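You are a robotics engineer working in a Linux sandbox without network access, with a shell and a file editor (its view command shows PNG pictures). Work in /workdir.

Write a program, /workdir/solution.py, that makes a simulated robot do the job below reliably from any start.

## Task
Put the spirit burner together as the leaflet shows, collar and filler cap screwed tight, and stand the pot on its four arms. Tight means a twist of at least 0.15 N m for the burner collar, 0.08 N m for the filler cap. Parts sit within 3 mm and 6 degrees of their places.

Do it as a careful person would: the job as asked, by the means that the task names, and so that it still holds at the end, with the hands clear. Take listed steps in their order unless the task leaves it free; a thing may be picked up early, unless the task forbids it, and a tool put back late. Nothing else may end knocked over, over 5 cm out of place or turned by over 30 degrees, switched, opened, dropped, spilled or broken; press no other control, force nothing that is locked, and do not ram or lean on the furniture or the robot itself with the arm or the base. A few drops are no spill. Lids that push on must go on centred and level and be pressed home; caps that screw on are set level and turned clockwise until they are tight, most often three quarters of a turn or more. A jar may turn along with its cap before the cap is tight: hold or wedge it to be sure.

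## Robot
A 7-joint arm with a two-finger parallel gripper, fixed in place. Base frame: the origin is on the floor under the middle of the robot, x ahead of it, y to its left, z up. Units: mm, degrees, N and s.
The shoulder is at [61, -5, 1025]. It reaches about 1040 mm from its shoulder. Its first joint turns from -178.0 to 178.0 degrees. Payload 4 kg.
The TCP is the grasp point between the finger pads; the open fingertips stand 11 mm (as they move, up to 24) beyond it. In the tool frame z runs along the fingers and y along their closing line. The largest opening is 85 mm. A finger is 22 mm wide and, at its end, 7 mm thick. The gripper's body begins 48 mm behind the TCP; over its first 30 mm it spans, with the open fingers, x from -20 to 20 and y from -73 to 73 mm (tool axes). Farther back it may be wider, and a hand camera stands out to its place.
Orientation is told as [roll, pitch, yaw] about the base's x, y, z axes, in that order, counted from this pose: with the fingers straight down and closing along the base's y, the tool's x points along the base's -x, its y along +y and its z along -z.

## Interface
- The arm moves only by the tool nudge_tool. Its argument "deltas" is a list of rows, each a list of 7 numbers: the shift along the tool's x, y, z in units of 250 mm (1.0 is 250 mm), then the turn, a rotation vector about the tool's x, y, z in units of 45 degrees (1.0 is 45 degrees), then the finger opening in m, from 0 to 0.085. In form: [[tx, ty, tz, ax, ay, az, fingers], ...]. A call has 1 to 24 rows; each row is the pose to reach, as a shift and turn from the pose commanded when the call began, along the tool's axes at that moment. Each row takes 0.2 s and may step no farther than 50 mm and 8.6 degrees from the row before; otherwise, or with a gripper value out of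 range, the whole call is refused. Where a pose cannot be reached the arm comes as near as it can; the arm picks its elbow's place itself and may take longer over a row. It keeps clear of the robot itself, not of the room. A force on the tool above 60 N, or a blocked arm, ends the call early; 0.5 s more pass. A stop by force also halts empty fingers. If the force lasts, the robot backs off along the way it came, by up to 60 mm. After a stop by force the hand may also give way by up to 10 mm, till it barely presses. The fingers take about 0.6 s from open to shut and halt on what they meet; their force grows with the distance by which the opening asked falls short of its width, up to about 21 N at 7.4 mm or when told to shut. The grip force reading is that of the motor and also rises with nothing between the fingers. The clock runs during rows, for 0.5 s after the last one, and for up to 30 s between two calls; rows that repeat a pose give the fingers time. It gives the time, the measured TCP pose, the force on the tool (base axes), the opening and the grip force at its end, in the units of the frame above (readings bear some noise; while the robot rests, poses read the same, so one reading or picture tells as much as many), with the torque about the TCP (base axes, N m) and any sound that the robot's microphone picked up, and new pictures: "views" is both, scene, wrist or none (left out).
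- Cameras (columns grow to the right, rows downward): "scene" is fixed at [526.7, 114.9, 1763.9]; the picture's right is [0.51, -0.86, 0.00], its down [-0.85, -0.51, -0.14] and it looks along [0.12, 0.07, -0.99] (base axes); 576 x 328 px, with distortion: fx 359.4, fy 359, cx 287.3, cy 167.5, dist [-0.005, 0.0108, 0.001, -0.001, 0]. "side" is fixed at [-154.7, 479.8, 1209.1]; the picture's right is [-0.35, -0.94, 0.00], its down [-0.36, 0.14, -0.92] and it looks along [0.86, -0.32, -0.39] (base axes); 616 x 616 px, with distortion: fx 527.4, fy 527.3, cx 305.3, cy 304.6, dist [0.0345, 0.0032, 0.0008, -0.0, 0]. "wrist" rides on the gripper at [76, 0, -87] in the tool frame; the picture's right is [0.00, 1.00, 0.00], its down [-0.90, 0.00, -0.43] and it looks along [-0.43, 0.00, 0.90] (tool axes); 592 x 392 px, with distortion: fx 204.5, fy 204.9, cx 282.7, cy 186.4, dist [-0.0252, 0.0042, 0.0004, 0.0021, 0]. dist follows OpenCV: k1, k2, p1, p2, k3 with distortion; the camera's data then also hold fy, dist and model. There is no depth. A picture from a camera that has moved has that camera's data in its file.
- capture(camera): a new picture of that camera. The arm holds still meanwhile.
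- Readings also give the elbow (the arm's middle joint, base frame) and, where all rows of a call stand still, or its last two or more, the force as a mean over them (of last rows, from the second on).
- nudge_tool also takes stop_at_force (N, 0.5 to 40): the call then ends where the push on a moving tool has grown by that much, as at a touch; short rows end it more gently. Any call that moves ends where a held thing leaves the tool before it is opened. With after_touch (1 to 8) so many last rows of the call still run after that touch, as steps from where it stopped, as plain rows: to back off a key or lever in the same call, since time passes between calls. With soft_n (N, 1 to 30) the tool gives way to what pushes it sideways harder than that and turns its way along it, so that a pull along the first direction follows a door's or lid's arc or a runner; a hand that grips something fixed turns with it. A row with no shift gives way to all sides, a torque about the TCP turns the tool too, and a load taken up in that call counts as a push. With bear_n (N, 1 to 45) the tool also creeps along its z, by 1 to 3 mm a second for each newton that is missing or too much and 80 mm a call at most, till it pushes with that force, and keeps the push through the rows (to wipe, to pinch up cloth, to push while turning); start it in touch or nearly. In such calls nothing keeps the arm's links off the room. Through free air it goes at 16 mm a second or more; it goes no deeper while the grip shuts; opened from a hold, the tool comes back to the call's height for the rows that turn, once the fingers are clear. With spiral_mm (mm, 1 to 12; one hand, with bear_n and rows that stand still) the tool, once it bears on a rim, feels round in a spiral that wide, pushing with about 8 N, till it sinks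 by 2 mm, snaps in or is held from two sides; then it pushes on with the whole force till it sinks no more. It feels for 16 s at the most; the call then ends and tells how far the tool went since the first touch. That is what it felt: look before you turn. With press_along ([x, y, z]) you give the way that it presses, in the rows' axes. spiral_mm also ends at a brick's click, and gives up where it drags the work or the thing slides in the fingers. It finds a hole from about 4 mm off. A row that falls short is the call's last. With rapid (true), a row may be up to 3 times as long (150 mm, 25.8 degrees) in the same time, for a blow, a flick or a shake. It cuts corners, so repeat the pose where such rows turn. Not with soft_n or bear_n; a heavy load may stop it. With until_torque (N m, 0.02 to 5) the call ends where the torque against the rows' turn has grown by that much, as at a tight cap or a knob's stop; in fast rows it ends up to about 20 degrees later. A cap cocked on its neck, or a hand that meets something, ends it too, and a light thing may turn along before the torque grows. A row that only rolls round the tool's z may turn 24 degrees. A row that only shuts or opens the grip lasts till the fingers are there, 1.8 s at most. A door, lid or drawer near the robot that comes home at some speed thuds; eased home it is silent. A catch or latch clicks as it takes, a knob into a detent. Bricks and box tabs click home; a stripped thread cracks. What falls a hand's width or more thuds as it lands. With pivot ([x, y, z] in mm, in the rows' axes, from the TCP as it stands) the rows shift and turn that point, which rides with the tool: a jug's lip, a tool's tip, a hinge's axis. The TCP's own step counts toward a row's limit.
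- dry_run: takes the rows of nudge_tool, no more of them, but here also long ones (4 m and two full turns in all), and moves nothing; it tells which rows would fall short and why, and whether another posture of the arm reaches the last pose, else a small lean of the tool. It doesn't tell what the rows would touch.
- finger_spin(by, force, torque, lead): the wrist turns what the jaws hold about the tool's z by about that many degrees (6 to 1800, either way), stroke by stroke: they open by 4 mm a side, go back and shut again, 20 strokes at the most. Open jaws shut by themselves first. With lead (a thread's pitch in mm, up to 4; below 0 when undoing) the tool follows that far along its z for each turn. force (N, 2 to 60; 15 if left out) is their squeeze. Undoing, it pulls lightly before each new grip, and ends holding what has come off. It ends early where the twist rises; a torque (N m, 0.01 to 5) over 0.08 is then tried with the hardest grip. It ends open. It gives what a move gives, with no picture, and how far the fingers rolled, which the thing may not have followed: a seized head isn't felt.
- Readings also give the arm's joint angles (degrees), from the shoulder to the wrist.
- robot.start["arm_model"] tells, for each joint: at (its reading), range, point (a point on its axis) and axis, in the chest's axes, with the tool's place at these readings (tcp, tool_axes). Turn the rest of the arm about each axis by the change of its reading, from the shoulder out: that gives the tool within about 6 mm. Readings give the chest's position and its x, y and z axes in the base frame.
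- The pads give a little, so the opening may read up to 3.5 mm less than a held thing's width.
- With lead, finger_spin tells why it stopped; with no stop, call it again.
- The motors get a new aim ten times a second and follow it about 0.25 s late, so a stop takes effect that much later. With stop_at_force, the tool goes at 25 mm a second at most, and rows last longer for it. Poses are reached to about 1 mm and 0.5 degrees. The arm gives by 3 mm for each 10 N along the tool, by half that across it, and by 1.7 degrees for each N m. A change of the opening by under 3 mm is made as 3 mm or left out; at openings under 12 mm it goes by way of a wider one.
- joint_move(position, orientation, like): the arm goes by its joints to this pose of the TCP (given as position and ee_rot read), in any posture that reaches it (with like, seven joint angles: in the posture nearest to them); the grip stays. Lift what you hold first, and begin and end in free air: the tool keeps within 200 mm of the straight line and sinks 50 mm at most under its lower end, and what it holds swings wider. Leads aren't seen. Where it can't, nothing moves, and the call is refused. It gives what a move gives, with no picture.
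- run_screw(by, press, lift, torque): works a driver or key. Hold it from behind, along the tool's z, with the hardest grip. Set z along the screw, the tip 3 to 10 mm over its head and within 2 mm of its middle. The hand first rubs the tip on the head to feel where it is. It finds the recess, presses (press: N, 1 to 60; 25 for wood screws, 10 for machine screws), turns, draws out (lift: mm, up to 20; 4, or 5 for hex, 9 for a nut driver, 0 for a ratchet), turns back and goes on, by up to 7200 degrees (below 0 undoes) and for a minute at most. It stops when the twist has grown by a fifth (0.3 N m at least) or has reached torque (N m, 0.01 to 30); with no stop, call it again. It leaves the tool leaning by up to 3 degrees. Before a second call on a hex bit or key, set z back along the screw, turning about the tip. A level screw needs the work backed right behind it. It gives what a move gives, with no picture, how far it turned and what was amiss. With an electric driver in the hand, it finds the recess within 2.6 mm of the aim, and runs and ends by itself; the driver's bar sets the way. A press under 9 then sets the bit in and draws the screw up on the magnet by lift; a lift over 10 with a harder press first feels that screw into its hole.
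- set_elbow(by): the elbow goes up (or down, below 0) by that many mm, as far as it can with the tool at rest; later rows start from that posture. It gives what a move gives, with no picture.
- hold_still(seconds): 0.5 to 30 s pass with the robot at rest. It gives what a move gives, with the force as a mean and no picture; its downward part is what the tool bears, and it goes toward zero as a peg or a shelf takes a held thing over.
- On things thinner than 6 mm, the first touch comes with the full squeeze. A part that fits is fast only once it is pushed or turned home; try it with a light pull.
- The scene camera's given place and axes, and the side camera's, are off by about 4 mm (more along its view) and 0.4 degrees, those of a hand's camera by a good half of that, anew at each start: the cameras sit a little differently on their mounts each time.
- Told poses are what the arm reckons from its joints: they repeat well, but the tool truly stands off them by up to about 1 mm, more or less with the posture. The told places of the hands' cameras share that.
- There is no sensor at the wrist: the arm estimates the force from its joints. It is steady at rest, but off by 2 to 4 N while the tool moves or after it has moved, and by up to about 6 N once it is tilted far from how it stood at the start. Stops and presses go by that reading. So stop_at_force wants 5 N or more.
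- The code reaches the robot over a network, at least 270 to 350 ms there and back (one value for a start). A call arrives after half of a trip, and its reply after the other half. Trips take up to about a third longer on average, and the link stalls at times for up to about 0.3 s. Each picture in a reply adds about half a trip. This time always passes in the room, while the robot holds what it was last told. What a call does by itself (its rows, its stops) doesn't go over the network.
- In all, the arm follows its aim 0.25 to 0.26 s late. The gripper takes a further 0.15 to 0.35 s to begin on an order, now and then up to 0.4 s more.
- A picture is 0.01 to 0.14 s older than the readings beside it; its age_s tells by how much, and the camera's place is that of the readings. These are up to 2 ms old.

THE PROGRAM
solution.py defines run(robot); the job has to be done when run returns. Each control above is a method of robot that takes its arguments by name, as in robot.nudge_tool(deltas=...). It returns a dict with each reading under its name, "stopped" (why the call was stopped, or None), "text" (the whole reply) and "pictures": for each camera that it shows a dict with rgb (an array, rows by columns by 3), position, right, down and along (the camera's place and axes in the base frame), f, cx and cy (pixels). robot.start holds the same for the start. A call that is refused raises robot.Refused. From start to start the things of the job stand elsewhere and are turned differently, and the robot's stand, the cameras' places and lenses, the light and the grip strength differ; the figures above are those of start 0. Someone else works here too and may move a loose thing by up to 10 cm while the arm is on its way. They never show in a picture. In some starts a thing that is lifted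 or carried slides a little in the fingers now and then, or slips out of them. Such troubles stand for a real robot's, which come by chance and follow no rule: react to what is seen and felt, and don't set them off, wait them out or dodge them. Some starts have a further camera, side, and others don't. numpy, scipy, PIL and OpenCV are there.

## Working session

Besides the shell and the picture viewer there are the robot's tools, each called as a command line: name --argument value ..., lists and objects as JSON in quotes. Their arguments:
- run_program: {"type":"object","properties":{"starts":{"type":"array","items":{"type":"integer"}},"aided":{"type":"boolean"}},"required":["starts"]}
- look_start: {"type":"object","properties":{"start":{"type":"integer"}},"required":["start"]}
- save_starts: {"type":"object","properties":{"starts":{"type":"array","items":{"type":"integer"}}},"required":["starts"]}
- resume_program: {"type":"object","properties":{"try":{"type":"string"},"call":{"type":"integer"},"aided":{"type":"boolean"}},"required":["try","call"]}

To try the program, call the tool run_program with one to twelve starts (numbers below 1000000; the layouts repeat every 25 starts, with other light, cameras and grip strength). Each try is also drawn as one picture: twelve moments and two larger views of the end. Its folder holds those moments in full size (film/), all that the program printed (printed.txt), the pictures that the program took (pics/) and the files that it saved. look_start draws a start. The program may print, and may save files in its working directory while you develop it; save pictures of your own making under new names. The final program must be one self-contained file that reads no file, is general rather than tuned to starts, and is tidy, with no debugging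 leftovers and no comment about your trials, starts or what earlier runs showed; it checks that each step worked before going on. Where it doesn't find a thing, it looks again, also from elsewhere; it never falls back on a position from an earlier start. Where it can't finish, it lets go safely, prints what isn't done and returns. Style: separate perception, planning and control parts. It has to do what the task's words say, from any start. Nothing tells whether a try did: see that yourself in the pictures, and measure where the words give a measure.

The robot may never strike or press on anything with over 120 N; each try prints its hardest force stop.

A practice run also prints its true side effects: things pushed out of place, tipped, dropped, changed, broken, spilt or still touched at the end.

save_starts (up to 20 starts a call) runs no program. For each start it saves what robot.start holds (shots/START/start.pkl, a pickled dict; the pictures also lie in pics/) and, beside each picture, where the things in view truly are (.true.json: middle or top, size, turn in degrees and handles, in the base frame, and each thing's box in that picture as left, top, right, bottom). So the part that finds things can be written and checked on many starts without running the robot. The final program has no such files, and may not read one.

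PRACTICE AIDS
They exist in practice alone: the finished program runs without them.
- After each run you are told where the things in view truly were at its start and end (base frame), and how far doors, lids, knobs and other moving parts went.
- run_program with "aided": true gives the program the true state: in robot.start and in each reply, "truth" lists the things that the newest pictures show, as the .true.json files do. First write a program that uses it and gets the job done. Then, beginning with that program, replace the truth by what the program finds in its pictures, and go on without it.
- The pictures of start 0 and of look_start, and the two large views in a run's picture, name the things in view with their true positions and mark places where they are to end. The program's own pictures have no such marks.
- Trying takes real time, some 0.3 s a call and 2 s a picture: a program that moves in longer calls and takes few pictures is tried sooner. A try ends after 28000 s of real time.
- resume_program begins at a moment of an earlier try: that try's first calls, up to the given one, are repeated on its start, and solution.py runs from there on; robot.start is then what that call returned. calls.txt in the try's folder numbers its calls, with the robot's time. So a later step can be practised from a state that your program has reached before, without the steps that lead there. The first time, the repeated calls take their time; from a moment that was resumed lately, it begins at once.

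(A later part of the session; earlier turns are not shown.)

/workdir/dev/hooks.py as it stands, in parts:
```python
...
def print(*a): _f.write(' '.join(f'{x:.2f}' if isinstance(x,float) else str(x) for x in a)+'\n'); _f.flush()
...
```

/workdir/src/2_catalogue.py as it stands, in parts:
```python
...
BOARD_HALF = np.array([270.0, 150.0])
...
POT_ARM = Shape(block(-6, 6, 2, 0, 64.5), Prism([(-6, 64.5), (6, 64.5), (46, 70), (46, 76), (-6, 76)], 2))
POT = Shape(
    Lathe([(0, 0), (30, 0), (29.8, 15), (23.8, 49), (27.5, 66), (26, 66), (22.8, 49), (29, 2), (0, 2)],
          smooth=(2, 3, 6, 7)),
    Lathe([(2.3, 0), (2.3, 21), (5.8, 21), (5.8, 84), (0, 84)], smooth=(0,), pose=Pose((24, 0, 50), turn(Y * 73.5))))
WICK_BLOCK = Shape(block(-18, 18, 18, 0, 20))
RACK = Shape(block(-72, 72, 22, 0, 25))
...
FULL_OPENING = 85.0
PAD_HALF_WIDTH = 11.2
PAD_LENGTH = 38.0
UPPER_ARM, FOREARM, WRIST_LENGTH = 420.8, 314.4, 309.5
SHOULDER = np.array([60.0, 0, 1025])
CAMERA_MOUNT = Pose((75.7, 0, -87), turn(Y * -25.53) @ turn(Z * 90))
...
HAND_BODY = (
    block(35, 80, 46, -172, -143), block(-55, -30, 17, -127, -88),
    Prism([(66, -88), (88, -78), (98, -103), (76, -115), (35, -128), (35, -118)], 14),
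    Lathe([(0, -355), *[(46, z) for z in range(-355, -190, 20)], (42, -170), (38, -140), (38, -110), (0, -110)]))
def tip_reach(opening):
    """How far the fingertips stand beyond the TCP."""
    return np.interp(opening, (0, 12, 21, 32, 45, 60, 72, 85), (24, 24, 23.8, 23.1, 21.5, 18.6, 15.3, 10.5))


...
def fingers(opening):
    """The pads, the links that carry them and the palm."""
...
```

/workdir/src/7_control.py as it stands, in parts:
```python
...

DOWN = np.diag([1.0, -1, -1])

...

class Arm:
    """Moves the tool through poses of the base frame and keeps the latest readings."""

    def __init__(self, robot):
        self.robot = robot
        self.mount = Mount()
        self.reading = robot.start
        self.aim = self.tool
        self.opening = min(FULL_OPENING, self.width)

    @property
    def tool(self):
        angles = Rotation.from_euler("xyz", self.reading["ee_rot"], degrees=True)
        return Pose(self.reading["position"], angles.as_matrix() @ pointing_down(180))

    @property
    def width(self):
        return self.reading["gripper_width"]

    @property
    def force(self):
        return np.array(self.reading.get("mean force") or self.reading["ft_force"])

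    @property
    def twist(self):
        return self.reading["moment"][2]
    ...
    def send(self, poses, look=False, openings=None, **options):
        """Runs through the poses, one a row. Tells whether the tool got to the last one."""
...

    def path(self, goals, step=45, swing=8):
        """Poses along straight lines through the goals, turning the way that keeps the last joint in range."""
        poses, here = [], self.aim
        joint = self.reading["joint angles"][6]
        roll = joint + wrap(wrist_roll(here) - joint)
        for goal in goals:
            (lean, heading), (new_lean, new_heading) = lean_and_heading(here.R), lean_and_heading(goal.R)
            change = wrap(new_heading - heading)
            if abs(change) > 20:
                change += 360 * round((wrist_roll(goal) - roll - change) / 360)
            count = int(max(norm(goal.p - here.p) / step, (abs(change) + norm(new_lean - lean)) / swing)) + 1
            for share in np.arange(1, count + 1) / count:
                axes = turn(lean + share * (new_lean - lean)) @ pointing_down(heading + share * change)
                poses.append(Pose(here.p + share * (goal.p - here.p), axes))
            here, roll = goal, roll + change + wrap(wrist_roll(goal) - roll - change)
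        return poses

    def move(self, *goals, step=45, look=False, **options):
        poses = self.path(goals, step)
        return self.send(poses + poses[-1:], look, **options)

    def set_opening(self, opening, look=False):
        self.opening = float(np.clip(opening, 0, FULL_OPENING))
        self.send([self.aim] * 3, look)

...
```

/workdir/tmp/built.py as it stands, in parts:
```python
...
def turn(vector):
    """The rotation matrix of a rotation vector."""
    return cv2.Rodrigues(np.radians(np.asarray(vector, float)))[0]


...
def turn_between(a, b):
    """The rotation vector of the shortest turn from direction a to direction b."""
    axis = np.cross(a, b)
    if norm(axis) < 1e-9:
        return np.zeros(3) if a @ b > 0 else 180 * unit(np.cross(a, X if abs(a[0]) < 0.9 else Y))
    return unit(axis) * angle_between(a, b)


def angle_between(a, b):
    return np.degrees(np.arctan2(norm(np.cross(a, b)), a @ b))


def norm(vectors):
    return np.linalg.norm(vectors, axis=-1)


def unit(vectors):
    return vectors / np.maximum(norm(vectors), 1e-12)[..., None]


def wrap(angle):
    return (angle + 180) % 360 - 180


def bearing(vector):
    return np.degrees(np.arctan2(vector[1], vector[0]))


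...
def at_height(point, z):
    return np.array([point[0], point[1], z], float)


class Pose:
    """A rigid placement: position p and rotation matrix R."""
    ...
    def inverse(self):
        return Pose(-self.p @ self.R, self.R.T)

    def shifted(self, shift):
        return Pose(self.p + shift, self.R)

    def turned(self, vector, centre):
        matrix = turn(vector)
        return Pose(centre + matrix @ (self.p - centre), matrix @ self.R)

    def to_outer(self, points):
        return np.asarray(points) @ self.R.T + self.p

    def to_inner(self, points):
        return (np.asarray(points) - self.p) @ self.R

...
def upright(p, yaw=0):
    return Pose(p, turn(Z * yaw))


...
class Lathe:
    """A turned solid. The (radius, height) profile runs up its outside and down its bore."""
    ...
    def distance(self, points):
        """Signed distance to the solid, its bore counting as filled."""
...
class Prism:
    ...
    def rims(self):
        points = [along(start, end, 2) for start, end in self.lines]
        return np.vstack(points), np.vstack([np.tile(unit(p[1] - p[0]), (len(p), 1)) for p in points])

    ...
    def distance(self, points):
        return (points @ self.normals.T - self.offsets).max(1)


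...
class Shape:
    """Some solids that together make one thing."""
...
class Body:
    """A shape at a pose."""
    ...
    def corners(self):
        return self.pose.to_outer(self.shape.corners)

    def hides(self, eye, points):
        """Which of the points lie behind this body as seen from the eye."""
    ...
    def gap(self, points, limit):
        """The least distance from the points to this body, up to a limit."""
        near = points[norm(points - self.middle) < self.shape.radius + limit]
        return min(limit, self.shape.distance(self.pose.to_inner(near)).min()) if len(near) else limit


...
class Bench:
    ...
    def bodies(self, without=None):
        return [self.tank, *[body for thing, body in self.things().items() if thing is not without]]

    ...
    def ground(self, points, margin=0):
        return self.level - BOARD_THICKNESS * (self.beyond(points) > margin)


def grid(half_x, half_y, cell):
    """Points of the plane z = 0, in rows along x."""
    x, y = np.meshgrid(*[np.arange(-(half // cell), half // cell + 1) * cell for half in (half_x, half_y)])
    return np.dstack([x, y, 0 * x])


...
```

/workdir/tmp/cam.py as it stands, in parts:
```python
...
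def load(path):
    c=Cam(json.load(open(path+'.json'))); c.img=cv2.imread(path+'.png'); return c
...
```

```bash
cd /workdir && python3 - <<'E'
s=open('src/2_catalogue.py').read()
a=s.index("POT = Shape(\n"); b=s.index("WICK_BLOCK =")
s=s[:a]+'''POT = Shape(
    Lathe([(0, 0), (28.5, 0), (31, 10), (23.3, 45), (27.3, 68), (25.8, 68), (22.3, 45), (28, 2), (0, 2)],
          smooth=(2, 3, 6, 7)),
    Lathe([(2.3, 0), (2.3, 21), (5.5, 21), (5.5, 84), (0, 84)], smooth=(0,), pose=Pose((24, 0, 51), turn(Y * 71))))
'''+s[b:]
open('src/2_catalogue.py','w').write(s)
s=open('src/7_control.py').read()
a=s.index("DOWN = np.diag"); b=s.index("class Arm:")
s=s[:a]+"\n"+s[b:]
a=s.index("    def path(self, goals"); b=s.index("    def set_opening")
s=s[:a]+'''    def move(self, *goals, step=45, look=False, **options):
        poses = passage(self.aim, goals, self.roll, step)
        return self.send(poses + poses[-1:], look, **options)

'''+s[b:]
s=s.replace('''    @property
    def twist(self):
        return self.reading["moment"][2]
''','''    @property
    def roll(self):
        return self.reading["joint angles"][6]

    @property
    def stopped(self):
        return self.reading.get("stopped") or ""
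''')
open('src/7_control.py','w').write(s)
E
cat > src/5_planning.py <<'E'
# ======================================================================================
# Planning
# ======================================================================================

DOWN = np.diag([1.0, -1, -1])
MOST_ROLL = 135
MOST_LEAN = 60
REGRIP_COST = 4
# The board's surroundings are not known. For bands of height over the board: how far beyond its edge the hand may go.
LEEWAY = ((-np.inf, 68, 26), (68, 195, 40), (195, 285, 140))


def pointing_down(heading):
    """The tool's axes with the fingers straight down and the camera's side toward a heading."""
    return turn(Z * heading) @ DOWN


def lean_and_heading(axes):
    lean = turn_between(-Z, axes[:, 2])
    return lean, bearing(turn(-lean) @ axes[:, 0])


def plain_roll(tool):
    """About what the last joint reads at a pose that does not lean."""
    return wrap(lean_and_heading(tool.R)[1] - bearing(tool.p - SHOULDER))


def strain(tool):
    """0 where the arm takes a pose with ease, more near its limits and infinite beyond them."""
    reach = tool.p - WRIST_LENGTH * tool.axis - SHOULDER
    length, left = norm(reach), unit(np.cross(Z, reach))
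    if not 270 < length < 726 or norm(reach[:2]) < 150:
        return np.inf
    dip = np.arccos((length ** 2 + FOREARM ** 2 - UPPER_ARM ** 2) / (2 * length * FOREARM))
    forearm = turn(left * np.degrees(dip)) @ unit(reach)
    hinge = np.cross(forearm, tool.axis)
    hinge *= np.copysign(1, hinge @ left)
    roll = np.degrees(np.arctan2(tool.R[:, 0] @ hinge, tool.R[:, 0] @ np.cross(tool.axis, hinge)))
    roll, bend = max(abs(roll), abs(plain_roll(tool))), angle_between(forearm, tool.axis)
    if roll > MOST_ROLL or bend > 110:
        return np.inf
    swing = angle_between(hinge, left)
    return max(0, roll - 100) / 40 + max(0, length - 705) / 30 + max(0, bend - 95) / 15 + max(0, swing - 45) / 30


def turning(start, goal):
    """The cost of rolling the wrist from one pose to another."""
    return abs(plain_roll(goal) - plain_roll(start)) / 300


def passage(start, goals, joint, step=45, swing=8):
    """Poses along straight lines through the goals, turning the way that keeps the last joint in range."""
    poses, roll = [], joint + wrap(plain_roll(start) - joint)
    for goal in goals:
        (lean, heading), (new_lean, new_heading) = lean_and_heading(start.R), lean_and_heading(goal.R)
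        change = wrap(new_heading - heading)
        if abs(change) > 20:
            change += 360 * round((plain_roll(goal) - roll - change) / 360)
        count = int(max(norm(goal.p - start.p) / step, np.hypot(change, 1.3 * norm(new_lean - lean)) / swing)) + 1
        for share in np.arange(1, count + 1) / count:
            axes = turn(lean + share * (new_lean - lean)) @ pointing_down(heading + share * change)
            poses.append(Pose(start.p + share * (goal.p - start.p), axes))
        start, roll = goal, roll + change + wrap(plain_roll(goal) - roll - change)
    return poses


def cheapest(options, appraise):
    """The best of the options, pairs of a cost and an item. appraise gives an item's further cost and its result."""
    least, best = np.inf, None
    for cost, item in sorted(options, key=lambda option: option[0]):
        if cost >= least:
            break
        further, result = appraise(item)
        if cost + further < least:
            least, best = cost + further, result
    return least, best


@functools.lru_cache(maxsize=None)
def hand_points(opening):
    """Points all over the hand, and how far each has to stay from the ground."""
    solids = (*fingers(opening).solids, *HAND_BODY)
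    margins = [0.6] * 2 + [1.5] * 6 + [8] * (len(solids) - 8)
    points = [s.pose.to_outer(np.vstack([s.corners[:10], s.rims[0][::1 + int(np.sqrt(2 * margin))]]))
              for s, margin in zip(solids, margins)]
    return np.vstack(points), np.concatenate([np.full(len(p), margin) for p, margin in zip(points, margins)])


@functools.lru_cache(maxsize=None)
def bites(hold, pitch):
    """Where the hold's centre may lie on the pads, with the tool pitched against its line; each with a cost."""
    line = np.linspace(-0.5, 0.5, 25) * hold.length

    def contact(side, depth, angle):
        back = depth + line * np.cos(np.radians(angle))
        inside = np.min([PAD_HALF_WIDTH - abs(side + line * np.sin(np.radians(angle))), back, PAD_LENGTH - back], axis=0)
        return np.clip(inside / 4, 0, 1).mean() * (inside.max() > 1.5)

    found = []
    for side, deeper in itertools.product((0, -3, 3, -6, 6, -9, 9), np.arange(-9, 9.1, 1.5)):
        share = contact(side, hold.depth + deeper, pitch) / contact(0, hold.depth, 0)
        if share > 0.15:
            cost = 3 * max(0, 1 - share) + (side / 8) ** 2 + abs(deeper) / 10
            found.append((cost, np.array([side, 0, tip_reach(hold.width) - hold.depth - deeper])))
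    return found


def settings(part, axis):
    """The tool's leans that set a part down, given its axis in the tool's frame. Each comes with a cost, which counts
    the further grips that it takes to stand the part up."""
    found = []
    for lean in np.arange(-50, 51, 2.5):
        tilt = angle_between(DOWN @ turn(Y * lean) @ axis, Z)
        steep = abs(lean) / 100 + max(0, abs(lean) - 42) / 8
        if tilt < 0.45 * part.tipping:
            found.append((steep + 4 * tilt / part.tipping, lean))
        elif 80 < tilt < 110:
            found.append((steep + REGRIP_COST + abs(tilt - 92) / 15, lean))
        elif tilt > 170:
            found.append((steep + 2 * REGRIP_COST + (180 - tilt) / 15, lean))
    return sorted(found)[:5]


@dataclass
class Grip:
    """A part in the hand: its pose in the tool's frame, and whether it can go straight to its seat so."""
    part: Thing
    held: Pose
    width: float
    opening: float
    direct: bool


class Planner:
    """Chooses where to look from, how to grip, where to set down and which way to go."""

    def __init__(self, bench):
        self.bench = bench

    def trespass(self, points):
        beyond, heights = self.bench.beyond(points), points[:, 2] - self.bench.level
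        return sum(beyond[(heights > low) & (heights <= high)].max(initial=free) - free for low, high, free in LEEWAY) / 10

    def crowding(self, points, room, without=None):
        """0 where the points have that much room to all things, more as they come closer, infinite at a touch."""
        gaps = np.array([body.gap(points, room) for body in self.bench.bodies(without)])
        return np.inf if gaps.min() < 0.3 else 3 * ((1 - gaps / room) ** 2).sum()

    def hazard(self, tool, opening, room, without=None):
        points, margins = hand_points(round(opening))
        points = tool.to_outer(points)
        if (points[:, 2] - margins < self.bench.ground(points, 1)).any():
            return np.inf
        return self.crowding(points, room, without)

    def exposure(self, tool, opening, room, without=None):
        """All that speaks against a pose of the hand."""
        return self.trespass(tool.to_outer(hand_points(round(opening))[0])) + self.hazard(tool, opening, room, without)

    def route(self, start, goal, joint, opening, grip=None):
        """Poses from the start to the goal, no higher than it takes to keep clear."""
        def appraise(vias):
            poses, cost = passage(start, vias, joint, 18), 0
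            for tool in poses[:-1]:
                points = tool.to_outer(hand_points(round(opening))[0])
                if grip:
                    points = np.vstack([points, (tool @ grip.held).to_outer(grip.part.shape.corners)])
                low = max(0, self.bench.level + 20 - points[:, 2].min()) / 5
                out_of_reach = not 262 < norm(tool.p - WRIST_LENGTH * tool.axis - SHOULDER) < 730
                cost += min(self.crowding(points, 20), 300) + self.trespass(points) + low + 100 * out_of_reach
            return cost / 3, passage(start, vias, joint)

        options = [(0, [goal])]
        for height in self.bench.level + np.array([0, 90, 120, 150, 190, 230]):
            up, over = (Pose(at_height(end.p, max(height, end.p[2])), end.R) for end in (start, goal))
            level = max(up.p[2], over.p[2])
            across = [Pose(at_height(over.p, level), over.R)] if level > over.p[2] + 1 else []
            inner = self.bench.board.pose.to_inner((up.p + over.p) / 2)
            middle = at_height(self.bench.board.pose.to_outer(np.clip(inner, (-170, -50, 0), (170, 50, 0))), level)
            rise = [Pose(at_height(up.p, level), up.R)] if level > start.p[2] + 1 else []
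            ending = across + [goal] if level > goal.p[2] + 1 else [goal]
            climb = (2 * level - start.p[2] - goal.p[2]) / 300
            options.append((climb + 0.1, rise + [Pose(at_height(goal.p, level), goal.R)] + [goal] * (level > goal.p[2] + 1)))
            options.append((climb + 1, rise + [Pose(middle, start.R), Pose(middle, goal.R)] + options[-1][1][len(rise):]))
        return cheapest(options, appraise)[1]

    def vantage(self, start, point, eyes):
        """The best pose for seeing a point from one of the eyes, which are pairs of a cost and a place."""
        outward = np.cross(unit(at_height(point - SHOULDER, 0)), Z)
        around = point + 15 * np.array([X, -X, Y, -Y, 0 * Z])
        options = []
        for heading, lean in itertools.product(range(0, 360, 30), (0, 15, 30)):
            axes = turn(outward * lean) @ pointing_down(heading)
            extra = lean / 40 + turning(start, Pose(point, axes))
            for cost, eye in eyes:
                x, y, z = (point - eye) @ axes @ CAMERA_MOUNT.R
                if abs(x) < 0.85 * z and -0.5 * z < y < 0.6 * z:
                    options.append((cost + extra, Pose(eye - axes @ CAMERA_MOUNT.p, axes)))

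        def appraise(tool):
            cost = strain(tool)
            if cost < np.inf:
                eye = tool.to_outer(CAMERA_MOUNT.p)
                blockers = [Body(fingers(round(FULL_OPENING)), tool),
                            *[body for body in self.bench.bodies() if body.gap(around, 2) == 2]]
                cost += 3 * np.any([body.hides(eye, around) for body in blockers], axis=0).mean()
                cost += self.exposure(tool, FULL_OPENING, 25)
            return cost, tool

        return cheapest(options, appraise)[1]

    def lookouts(self, start, point, count, height=145):
        """Poses that show a point from near by and from different sides."""
        rays = [turn(Z * side) @ turn(Y * slant) @ Z for slant in (20, 36) for side in range(0, 360, 30)] + [Z]
        chosen, poses = [], []
        for _ in range(count):
            eyes = []
            for ray, rise in itertools.product(rays, (0, 40, 90)):
                apart = min([angle_between(ray, other) for other in chosen] or [20 + angle_between(ray, Z)])
                eyes.append((max(0, 55 - apart) / 15 + rise / 50, point + ray / ray[2] * (height + rise)))
            tool = self.vantage(poses[-1] if poses else start, point, eyes)
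            if tool is not None:
                poses.append(tool)
                chosen.append(unit(tool.to_outer(CAMERA_MOUNT.p) - point))
        return poses

    def stations(self, start, round_number):
        """Poses that between them show the board and its edges from above, other ones in each round."""
        shift, height = ((0, 300), (45, 250), (-45, 340))[round_number % 3]
        row = np.array([-255, -85, 85, 225]) + shift
        poses = []
        for x, y in [(x, -155) for x in row[::-1]] + [(x, 155) for x in row]:
            point = self.bench.board.pose.to_outer((x, y, 0))
            eyes = [(norm(offset) / 40, point + Z * height + offset) for offset in grid(80, 80, 40).reshape(-1, 3)]
            poses.append(self.vantage(poses[-1] if poses else start, point, eyes) or start)
        return poses

    def grip(self, start, part, body, regrip_first=False):
        """The best grip on a part: one that takes it to its seat, else one that sets it down in a better way."""
        options = []
        for hold in part.holds:
            for closing, pitch in itertools.product(hold.closings, np.arange(-180, 180, 7.5)):
                approach = turn(closing * pitch) @ -hold.line
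                lean = angle_between(body.pose.R @ approach, -Z)
                if lean > MOST_LEAN:
                    continue
                axes = np.array([np.cross(closing, approach), closing, approach])
                tool = Pose(body.pose.to_outer(hold.centre), body.pose.R @ axes.T)
                cost = lean / 50 + turning(start, tool) + abs(tool.R[2, 1]) * 4
                standing = body.pose.tilt < 4 and abs(pitch) <= (0 if part.torque else 30)
                if hold.line[2] and not regrip_first and (standing or not part.tipping):
                    options.append((cost + abs(pitch) / 30, (hold, pitch, axes, True)))
                for further, _ in settings(part, axes[:, 2])[:1] if part.tipping else ():
                    options.append((cost + REGRIP_COST + further, (hold, pitch, axes, False)))
        return cheapest(options, lambda option: self.appraise_grip(part, body, *option))[1]

    def appraise_grip(self, part, body, hold, pitch, axes, direct):
        tool = Pose(body.pose.to_outer(hold.centre), body.pose.R @ axes.T)
        tool = tool.shifted(tool.axis * (hold.depth - tip_reach(hold.width)))
        cost = max(strain(tool), strain(tool.shifted(Z * 100)), strain(tool.shifted(tool.axis * -50)))
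        if cost == np.inf:
            return cost, None
        cost += self.trespass(tool.to_outer(hand_points(round(hold.width + 14))[0]))

        def appraise(option):
            place, spare = option
            grip = Grip(part, Pose(place - axes @ hold.centre, axes), hold.width, hold.width + spare, direct)
            tool = body.pose @ grip.held.inverse()
            for opening, back in ((grip.width, 0), (grip.opening, 0), (grip.opening, 12), (grip.opening, 30)):
                points, margins = hand_points(round(opening))
                points = tool.to_outer(points - Z * back)
                if (points[:, 2] - margins < self.bench.ground(points, 1)).any():
                    return np.inf, None
                if opening > grip.width and body.gap(points, 1.5) < 1.5:
                    return np.inf, None
            return max(self.hazard(tool.shifted(tool.axis * -back), grip.opening, 6, part) for back in (0, 15, 35)), grip

        options = [(bite_cost + spare_cost, (place, spare)) for bite_cost, place in bites(hold, pitch)
                   for spare_cost, spare in ((0, 14), (0.6, 8)) if not (direct and place[0] and part.torque)]
        further, grip = cheapest(options, appraise)
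        if grip and direct:
            further += self.seating(tool, grip)[0]
        return cost + further, grip

    def seating(self, start, grip):
        """The cost and the pose, in the tank's frame, of the tool with the part on its seat. For a part that screws
        on, that is where each stroke begins."""
        part, tank = grip.part, self.bench.tank.pose
        tools = [tank @ part.seat @ upright(0 * Z, yaw) @ grip.held.inverse()
                 for yaw in ([0] if part.keyed else range(0, 360, 5 if part.torque else 15))]

        def appraise(tool):
            stroke = np.linspace(0, STROKE, 5) if part.torque else [0]
            poses = [tool.turned(-Z * angle, tool.p) for angle in stroke]
            cost = max(strain(pose.shifted(Z * rise)) for pose in poses for rise in (0, 70))
            if cost < np.inf:
                cost += max(self.exposure(pose, grip.width + 12, 8, part) for pose in poses)
            return cost, tank.inverse() @ tool

        return cheapest([(turning(start, tool), tool) for tool in tools], appraise)

    def resting(self, start, grip):
        """The tool's pose for setting a part down on a free spot of the board, as nearly upright as may be."""
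        part, bench = grip.part, self.bench
        places = bench.board.pose.to_outer(grid(*(BOARD_HALF - 45), 25).reshape(-1, 3))
        free = np.min([body.shape.distance(body.pose.to_inner(places + Z * 4)) for body in bench.bodies(part)], axis=0)
        costs = norm(places - start.p) / 400 + np.maximum(0, part.shape.radius + 55 - free) / 15
        hand, margins = hand_points(round(grip.width))
        options = []
        for cost, lean in settings(part, grip.held.axis) or [(0, 0)]:
            leaning = Pose(R=DOWN @ turn(Y * lean))
            body = Body(part.shape, leaning @ grip.held)
            foot = body.corners[:, 2].min()
            lowest = min(foot, (leaning.to_outer(hand)[:, 2] - margins).min())
            leaning = leaning.shifted(-at_height(body.pose.to_outer(part.shape.heart), lowest))
            for index, heading in itertools.product(np.argsort(costs)[:30], range(0, 360, 30)):
                tool = upright(places[index], heading) @ leaning
                options.append((cost + (foot - lowest) / 5 + costs[index] + turning(start, tool), (tool, places[index])))

        def appraise(option):
            tool, place = option
            body = Body(part.shape, tool @ grip.held)
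            cost = max(strain(tool), strain(tool.shifted(Z * 70)))
            if cost < np.inf:
                cost += self.exposure(tool.shifted(Z), grip.opening, 20, part) + self.crowding(body.corners, 25, part)
            if cost < np.inf and body.pose.tilt > 60:
                other_side = upright(place, 180) @ Pose(tool.p - place + Z * 10, tool.R)
                other_side = other_side.turned(other_side.axis * 180, other_side.p)
                cost += min(6, self.exposure(other_side, grip.opening, 10, part))
            return cost, tool

        return cheapest(options, appraise)[1]
E
python3 - <<'E'
s=open('/workdir/src/5_planning.py').read()
a=s.index("        options = [(0, [goal])]"); b=s.index("        return cheapest(options, appraise)[1]\n\n    def vantage")
s=s[:a]+'''        board, options = self.bench.board.pose, [(0, [goal])]
        inner = np.r_[np.maximum(BOARD_HALF - 100, 0), 0]
        middle = board.to_outer(np.clip(board.to_inner((start.p + goal.p) / 2), -inner, inner))
        for level in {max(start.p[2], goal.p[2], self.bench.level + rise) for rise in (0, 90, 120, 150, 190, 230)}:
            up, over = (Pose(at_height(end.p, level), end.R) for end in (start, goal))
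            turning_round = [Pose(at_height(middle, level), end.R) for end in (start, goal)]
            climb = (2 * level - start.p[2] - goal.p[2]) / 300
            options += [(climb + 0.1, [up, over, goal]), (climb + 1, [up, *turning_round, over, goal])]
'''+s[b:]
s=s.replace("REGRIP_COST = 4\n","REGRIP_COST = 4\nSTROKE = 100\n")
open('/workdir/src/5_planning.py','w').write(s)
E
grep -h "" runs/008_start4/printed.txt | head -20; python3 - <<'E'
import pickle
L=pickle.load(open('/workdir/runs/008_start4/log.pkl','rb'))
T={t['name']:t for _,r in L for t in r['truth']}
for n,t in T.items(): print(n,{k:v for k,v in t.items() if k not in('name','box')})
E
```

```text
spirit tank {'centre': [523.0, 270.0, 761.0], 'size': [164.0, 164.0, 48.0], 'yaw': 47.0, 'tilt': 0, 'foot_top_z': [737.0, 785.0]}
wick tube {'centre': [361.0, 283.0, 767.0], 'size': [12.0, 12.0, 50.0], 'yaw': -45.0, 'tilt': 0, 'foot_top_z': [742.0, 792.0]}
fibre seal {'centre': [296.0, 280.0, 739.0], 'size': [21.0, 21.0, 4.0], 'yaw': 168.0, 'tilt': 0, 'foot_top_z': [737.0, 741.0]}
flame crown {'centre': [509.0, 424.0, 743.0], 'size': [26.0, 28.0, 13.0], 'yaw': -101.0, 'tilt': 0, 'foot_top_z': [737.0, 750.0]}
wind guard {'centre': [351.0, 395.0, 756.0], 'size': [58.0, 58.0, 38.0], 'yaw': -61.0, 'tilt': 0, 'foot_top_z': [737.0, 775.0]}
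copper snuffer {'centre': [655.0, 330.0, 757.0], 'size': [21.0, 21.0, 40.0], 'yaw': 75.0, 'tilt': 0, 'foot_top_z': [737.0, 777.0]}
pot arm {'centre': [639.0, 42.0, 779.0], 'size': [52.0, 4.0, 75.0], 'yaw': -135.0, 'tilt': 2, 'foot_top_z': [740.0, 817.0]}
one cup pot {'centre': [664.0, 181.0, 778.0], 'size': [133.0, 62.0, 82.0], 'yaw': 30.0, 'tilt': 0, 'foot_top_z': [737.0, 819.0]}
burner collar {'centre': [409.0, 555.0, 740.0], 'size': [30.0, 32.0, 18.0], 'yaw': 41.0, 'tilt': 90, 'foot_top_z': [720.0, 760.0]}
filler cap {'centre': [564.0, 413.0, 747.0], 'size': [21.0, 21.0, 20.0], 'yaw': 66.0, 'tilt': 0, 'foot_top_z': [737.0, 757.0]}
wick block {'centre': [361.0, 283.0, 747.0], 'size': [36.0, 36.0, 20.0], 'yaw': -45.0, 'tilt': 0, 'foot_top_z': [737.0, 757.0]}
grey work board {'centre': [523.0, 255.0, 731.0], 'size': [540.0, 300.0, 12.0], 'yaw': -45.0, 'tilt': 0, 'foot_top_z': [725.0, 737.0]}
arm rack {'centre': [583.0, 67.0, 749.0], 'size': [144.0, 44.0, 25.0], 'yaw': -45.0, 'tilt': 0, 'foot_top_z': [737.0, 762.0]}
burner leaflet {'centre': [754.0, 446.0, 858.0], 'size': [420.0, 193.0, 265.0], 'yaw': -49.0, 'tilt': 0, 'foot_top_z': [725.0, 990.0]}
small tea glass {'centre': [279.0, 499.0, 764.0], 'size': [51.0, 51.0, 78.0], 'yaw': -45.0, 'tilt': 0, 'foot_top_z': [725.0, 803.0]}
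carrier stem {'centre': [350.0, 562.0, 820.0], 'size': [28.0, 28.0, 180.0], 'yaw': -45.0, 'tilt': 0, 'foot_top_z': [730.0, 910.0]}
stem block {'centre': [350.0, 562.0, 745.0], 'size': [60.0, 60.0, 40.0], 'yaw': -45.0, 'tilt': 0, 'foot_top_z': [725.0, 765.0]}
carrying ring {'centre': [410.0, 626.0, 751.0], 'size': [39.0, 22.0, 53.0], 'yaw': -45.0, 'tilt': 0, 'foot_top_z': [725.0, 778.0]}
dry tag {'centre': [798.0, -147.0, 767.0], 'size': [50.0, 4.0, 75.0], 'yaw': 45.0, 'tilt': 0, 'foot_top_z': [730.0, 805.0]}
drying towel {'centre': [926.0, 96.0, 758.0], 'corners': [[876.0, -23.0, 732.0], [971.0, 30.0, 749.0], [997.0, 194.0, 768.0], [823.0, 163.0, 773.0]], 'top_z': 808.0, 'own_corners': [[910.0, -33.0, 744.0], [900.0, 62.0, 731.0], [1020.0, 119.0, 754.0], [823.0, 163.0, 773.0]], 'lies_open': 0.22}
```

```bash
cd /workdir && cat dev/e7.py; grep -h "finge" runs/01[2-5]*/log.txt | cut -c1-520 | tail -8; grep -h "finge" runs/012*/log.txt | cut -c1-520 | head -4
```

```text
def run(robot):
    a=Arm(robot); a.opening=0
    def tr():
        a.view(); print('   truth',[(n[:6],TRUTH[n]['centre'],TRUTH[n]['yaw']) for n in('filler cap','spirit tank') if n in TRUTH])
    P=a.aim.p+[0,0,1]; h0=lean_and_heading(a.aim.R)[1]+15
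    def regrip():
        h=lean_and_heading(a.aim.R)[1]; n=int(abs(wrap(h0-h))/23)+1
        ps=[a.aim]+[Pose(P,pointing_down(h+wrap(h0-h)*k/n)) for k in range(0,n+1)]
        a.send(ps+ps[-1:],openings=[28]*(n+2)+[0])
    for k in range(11):
        regrip()
        a.send([Pose(P-Z*0.8,pointing_down(h0-19*j)) for j in range(0,7)],look=k>3)
        if k>3: tr()
    for t in (0.12,0.2):
        regrip(); a.call('finger_spin',by=40,lead=1.5,torque=t); tr()
  #1 150s finge 0 {'by': 360, 'lead': 2, 'torque': 0.25} [559.4, 318.1, 805.5] [0.2, 0.2, 119.7] F [-0.55, 0.8, 0.19] [-0.15, -0.01, 0.14] w 48.10 0.00 [40, 52, 16, 72, -14, 58, -83]   fingers rolled: 360.0 strokes: 3
  #3 210s finge 0 {'by': 720, 'lead': 2, 'torque': 0.25} [559.8, 317.7, 803.0] [1.0, 0.0, 119.8] F [-1.07, 0.6, 1.29] [-0.04, -0.2, 0.11] w 48.10 0.00 [40, 53, 16, 71, -14, 59, -83]   fingers rolled: 720.0 strokes: 6
  #5 224s finge 0 {'by': 90, 'lead': 2, 'torque': 0.25} [559.3, 317.6, 803.3] [0.5, 0.5, 97.8] F [-0.79, 1.13, 0.93] [-0.07, -0.12, 0.01] w 48.10 0.00 [43, 53, 21, 72, -19, 60, -102] STOP the twist at the wrist rose to the torque asked for  fingers rolled: 21.0 strokes: 2 stopped: the twist at the wrist rose to the torque asked for
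  #7 237s finge 0 {'by': 90, 'lead': 2, 'torque': 0.4} [559.0, 316.7, 803.3] [0.3, 0.3, 90.3] F [-0.76, 1.34, 1.43] [-0.15, -0.17, -0.04] w 46.00 0.10 [44, 53, 23, 72, -21, 59, -108] STOP the twist at the wrist rose to the torque asked for  fingers rolled: 1.0 strokes: 2 stopped: the twist at the wrist rose to the torque asked for
  #60 315s finge 0 {'by': 30, 'lead': 1.5, 'torque': 0.12} [510.6, 179.9, 808.0] [0.0, 0.4, -112.6] F [-0.73, -0.51, -0.95] [0.06, -0.06, 0.18] w 31.20 0.10 [-14, 61, -67, 96, 61, 67, -2]   stops so far: 1, the hardest at 60 N fingers rolled: 30.0 strokes: 1
  #24 289s finge 0 {'by': 40, 'lead': 1.5, 'torque': 0.12} [510.6, 178.6, 802.1] [-0.5, 0.1, -93.6] F [-1.42, -0.7, -0.05] [0.05, -0.31, -0.04] w 32.40 0.20 [11, 42, -16, 96, 15, 44, 52] STOP the twist at the wrist rose to the torque asked for  stops so far: 1, the hardest at 60 N fingers rolled: 12.0 strokes: 2 stopped: the twist at the wrist rose to the torque asked for
  #27 304s finge 0 {'by': 40, 'lead': 1.5, 'torque': 0.2} [510.5, 179.3, 806.2] [-0.2, -0.1, -93.6] F [-1.99, -0.52, -0.08] [-0.13, -0.54, 0.02] w 31.20 0.10 [7, 43, -23, 96, 22, 46, 46] STOP the twist at the wrist rose to the torque asked for  stops so far: 1, the hardest at 60 N fingers rolled: 2.0 strokes: 2 stopped: the twist at the wrist rose to the torque asked for
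  #1 150s finge 0 {'by': 360, 'lead': 2, 'torque': 0.25} [559.4, 318.1, 805.5] [0.2, 0.2, 119.7] F [-0.55, 0.8, 0.19] [-0.15, -0.01, 0.14] w 48.10 0.00 [40, 52, 16, 72, -14, 58, -83]   fingers rolled: 360.0 strokes: 3
  #3 210s finge 0 {'by': 720, 'lead': 2, 'torque': 0.25} [559.8, 317.7, 803.0] [1.0, 0.0, 119.8] F [-1.07, 0.6, 1.29] [-0.04, -0.2, 0.11] w 48.10 0.00 [40, 53, 16, 71, -14, 59, -83]   fingers rolled: 720.0 strokes: 6
  #5 224s finge 0 {'by': 90, 'lead': 2, 'torque': 0.25} [559.3, 317.6, 803.3] [0.5, 0.5, 97.8] F [-0.79, 1.13, 0.93] [-0.07, -0.12, 0.01] w 48.10 0.00 [43, 53, 21, 72, -19, 60, -102] STOP the twist at the wrist rose to the torque asked for  fingers rolled: 21.0 strokes: 2 stopped: the twist at the wrist rose to the torque asked for
  #7 237s finge 0 {'by': 90, 'lead': 2, 'torque': 0.4} [559.0, 316.7, 803.3] [0.3, 0.3, 90.3] F [-0.76, 1.34, 1.43] [-0.15, -0.17, -0.04] w 46.00 0.10 [44, 53, 23, 72, -21, 59, -108] STOP the twist at the wrist rose to the torque asked for  fingers rolled: 1.0 strokes: 2 stopped: the twist at the wrist rose to the torque asked for
```

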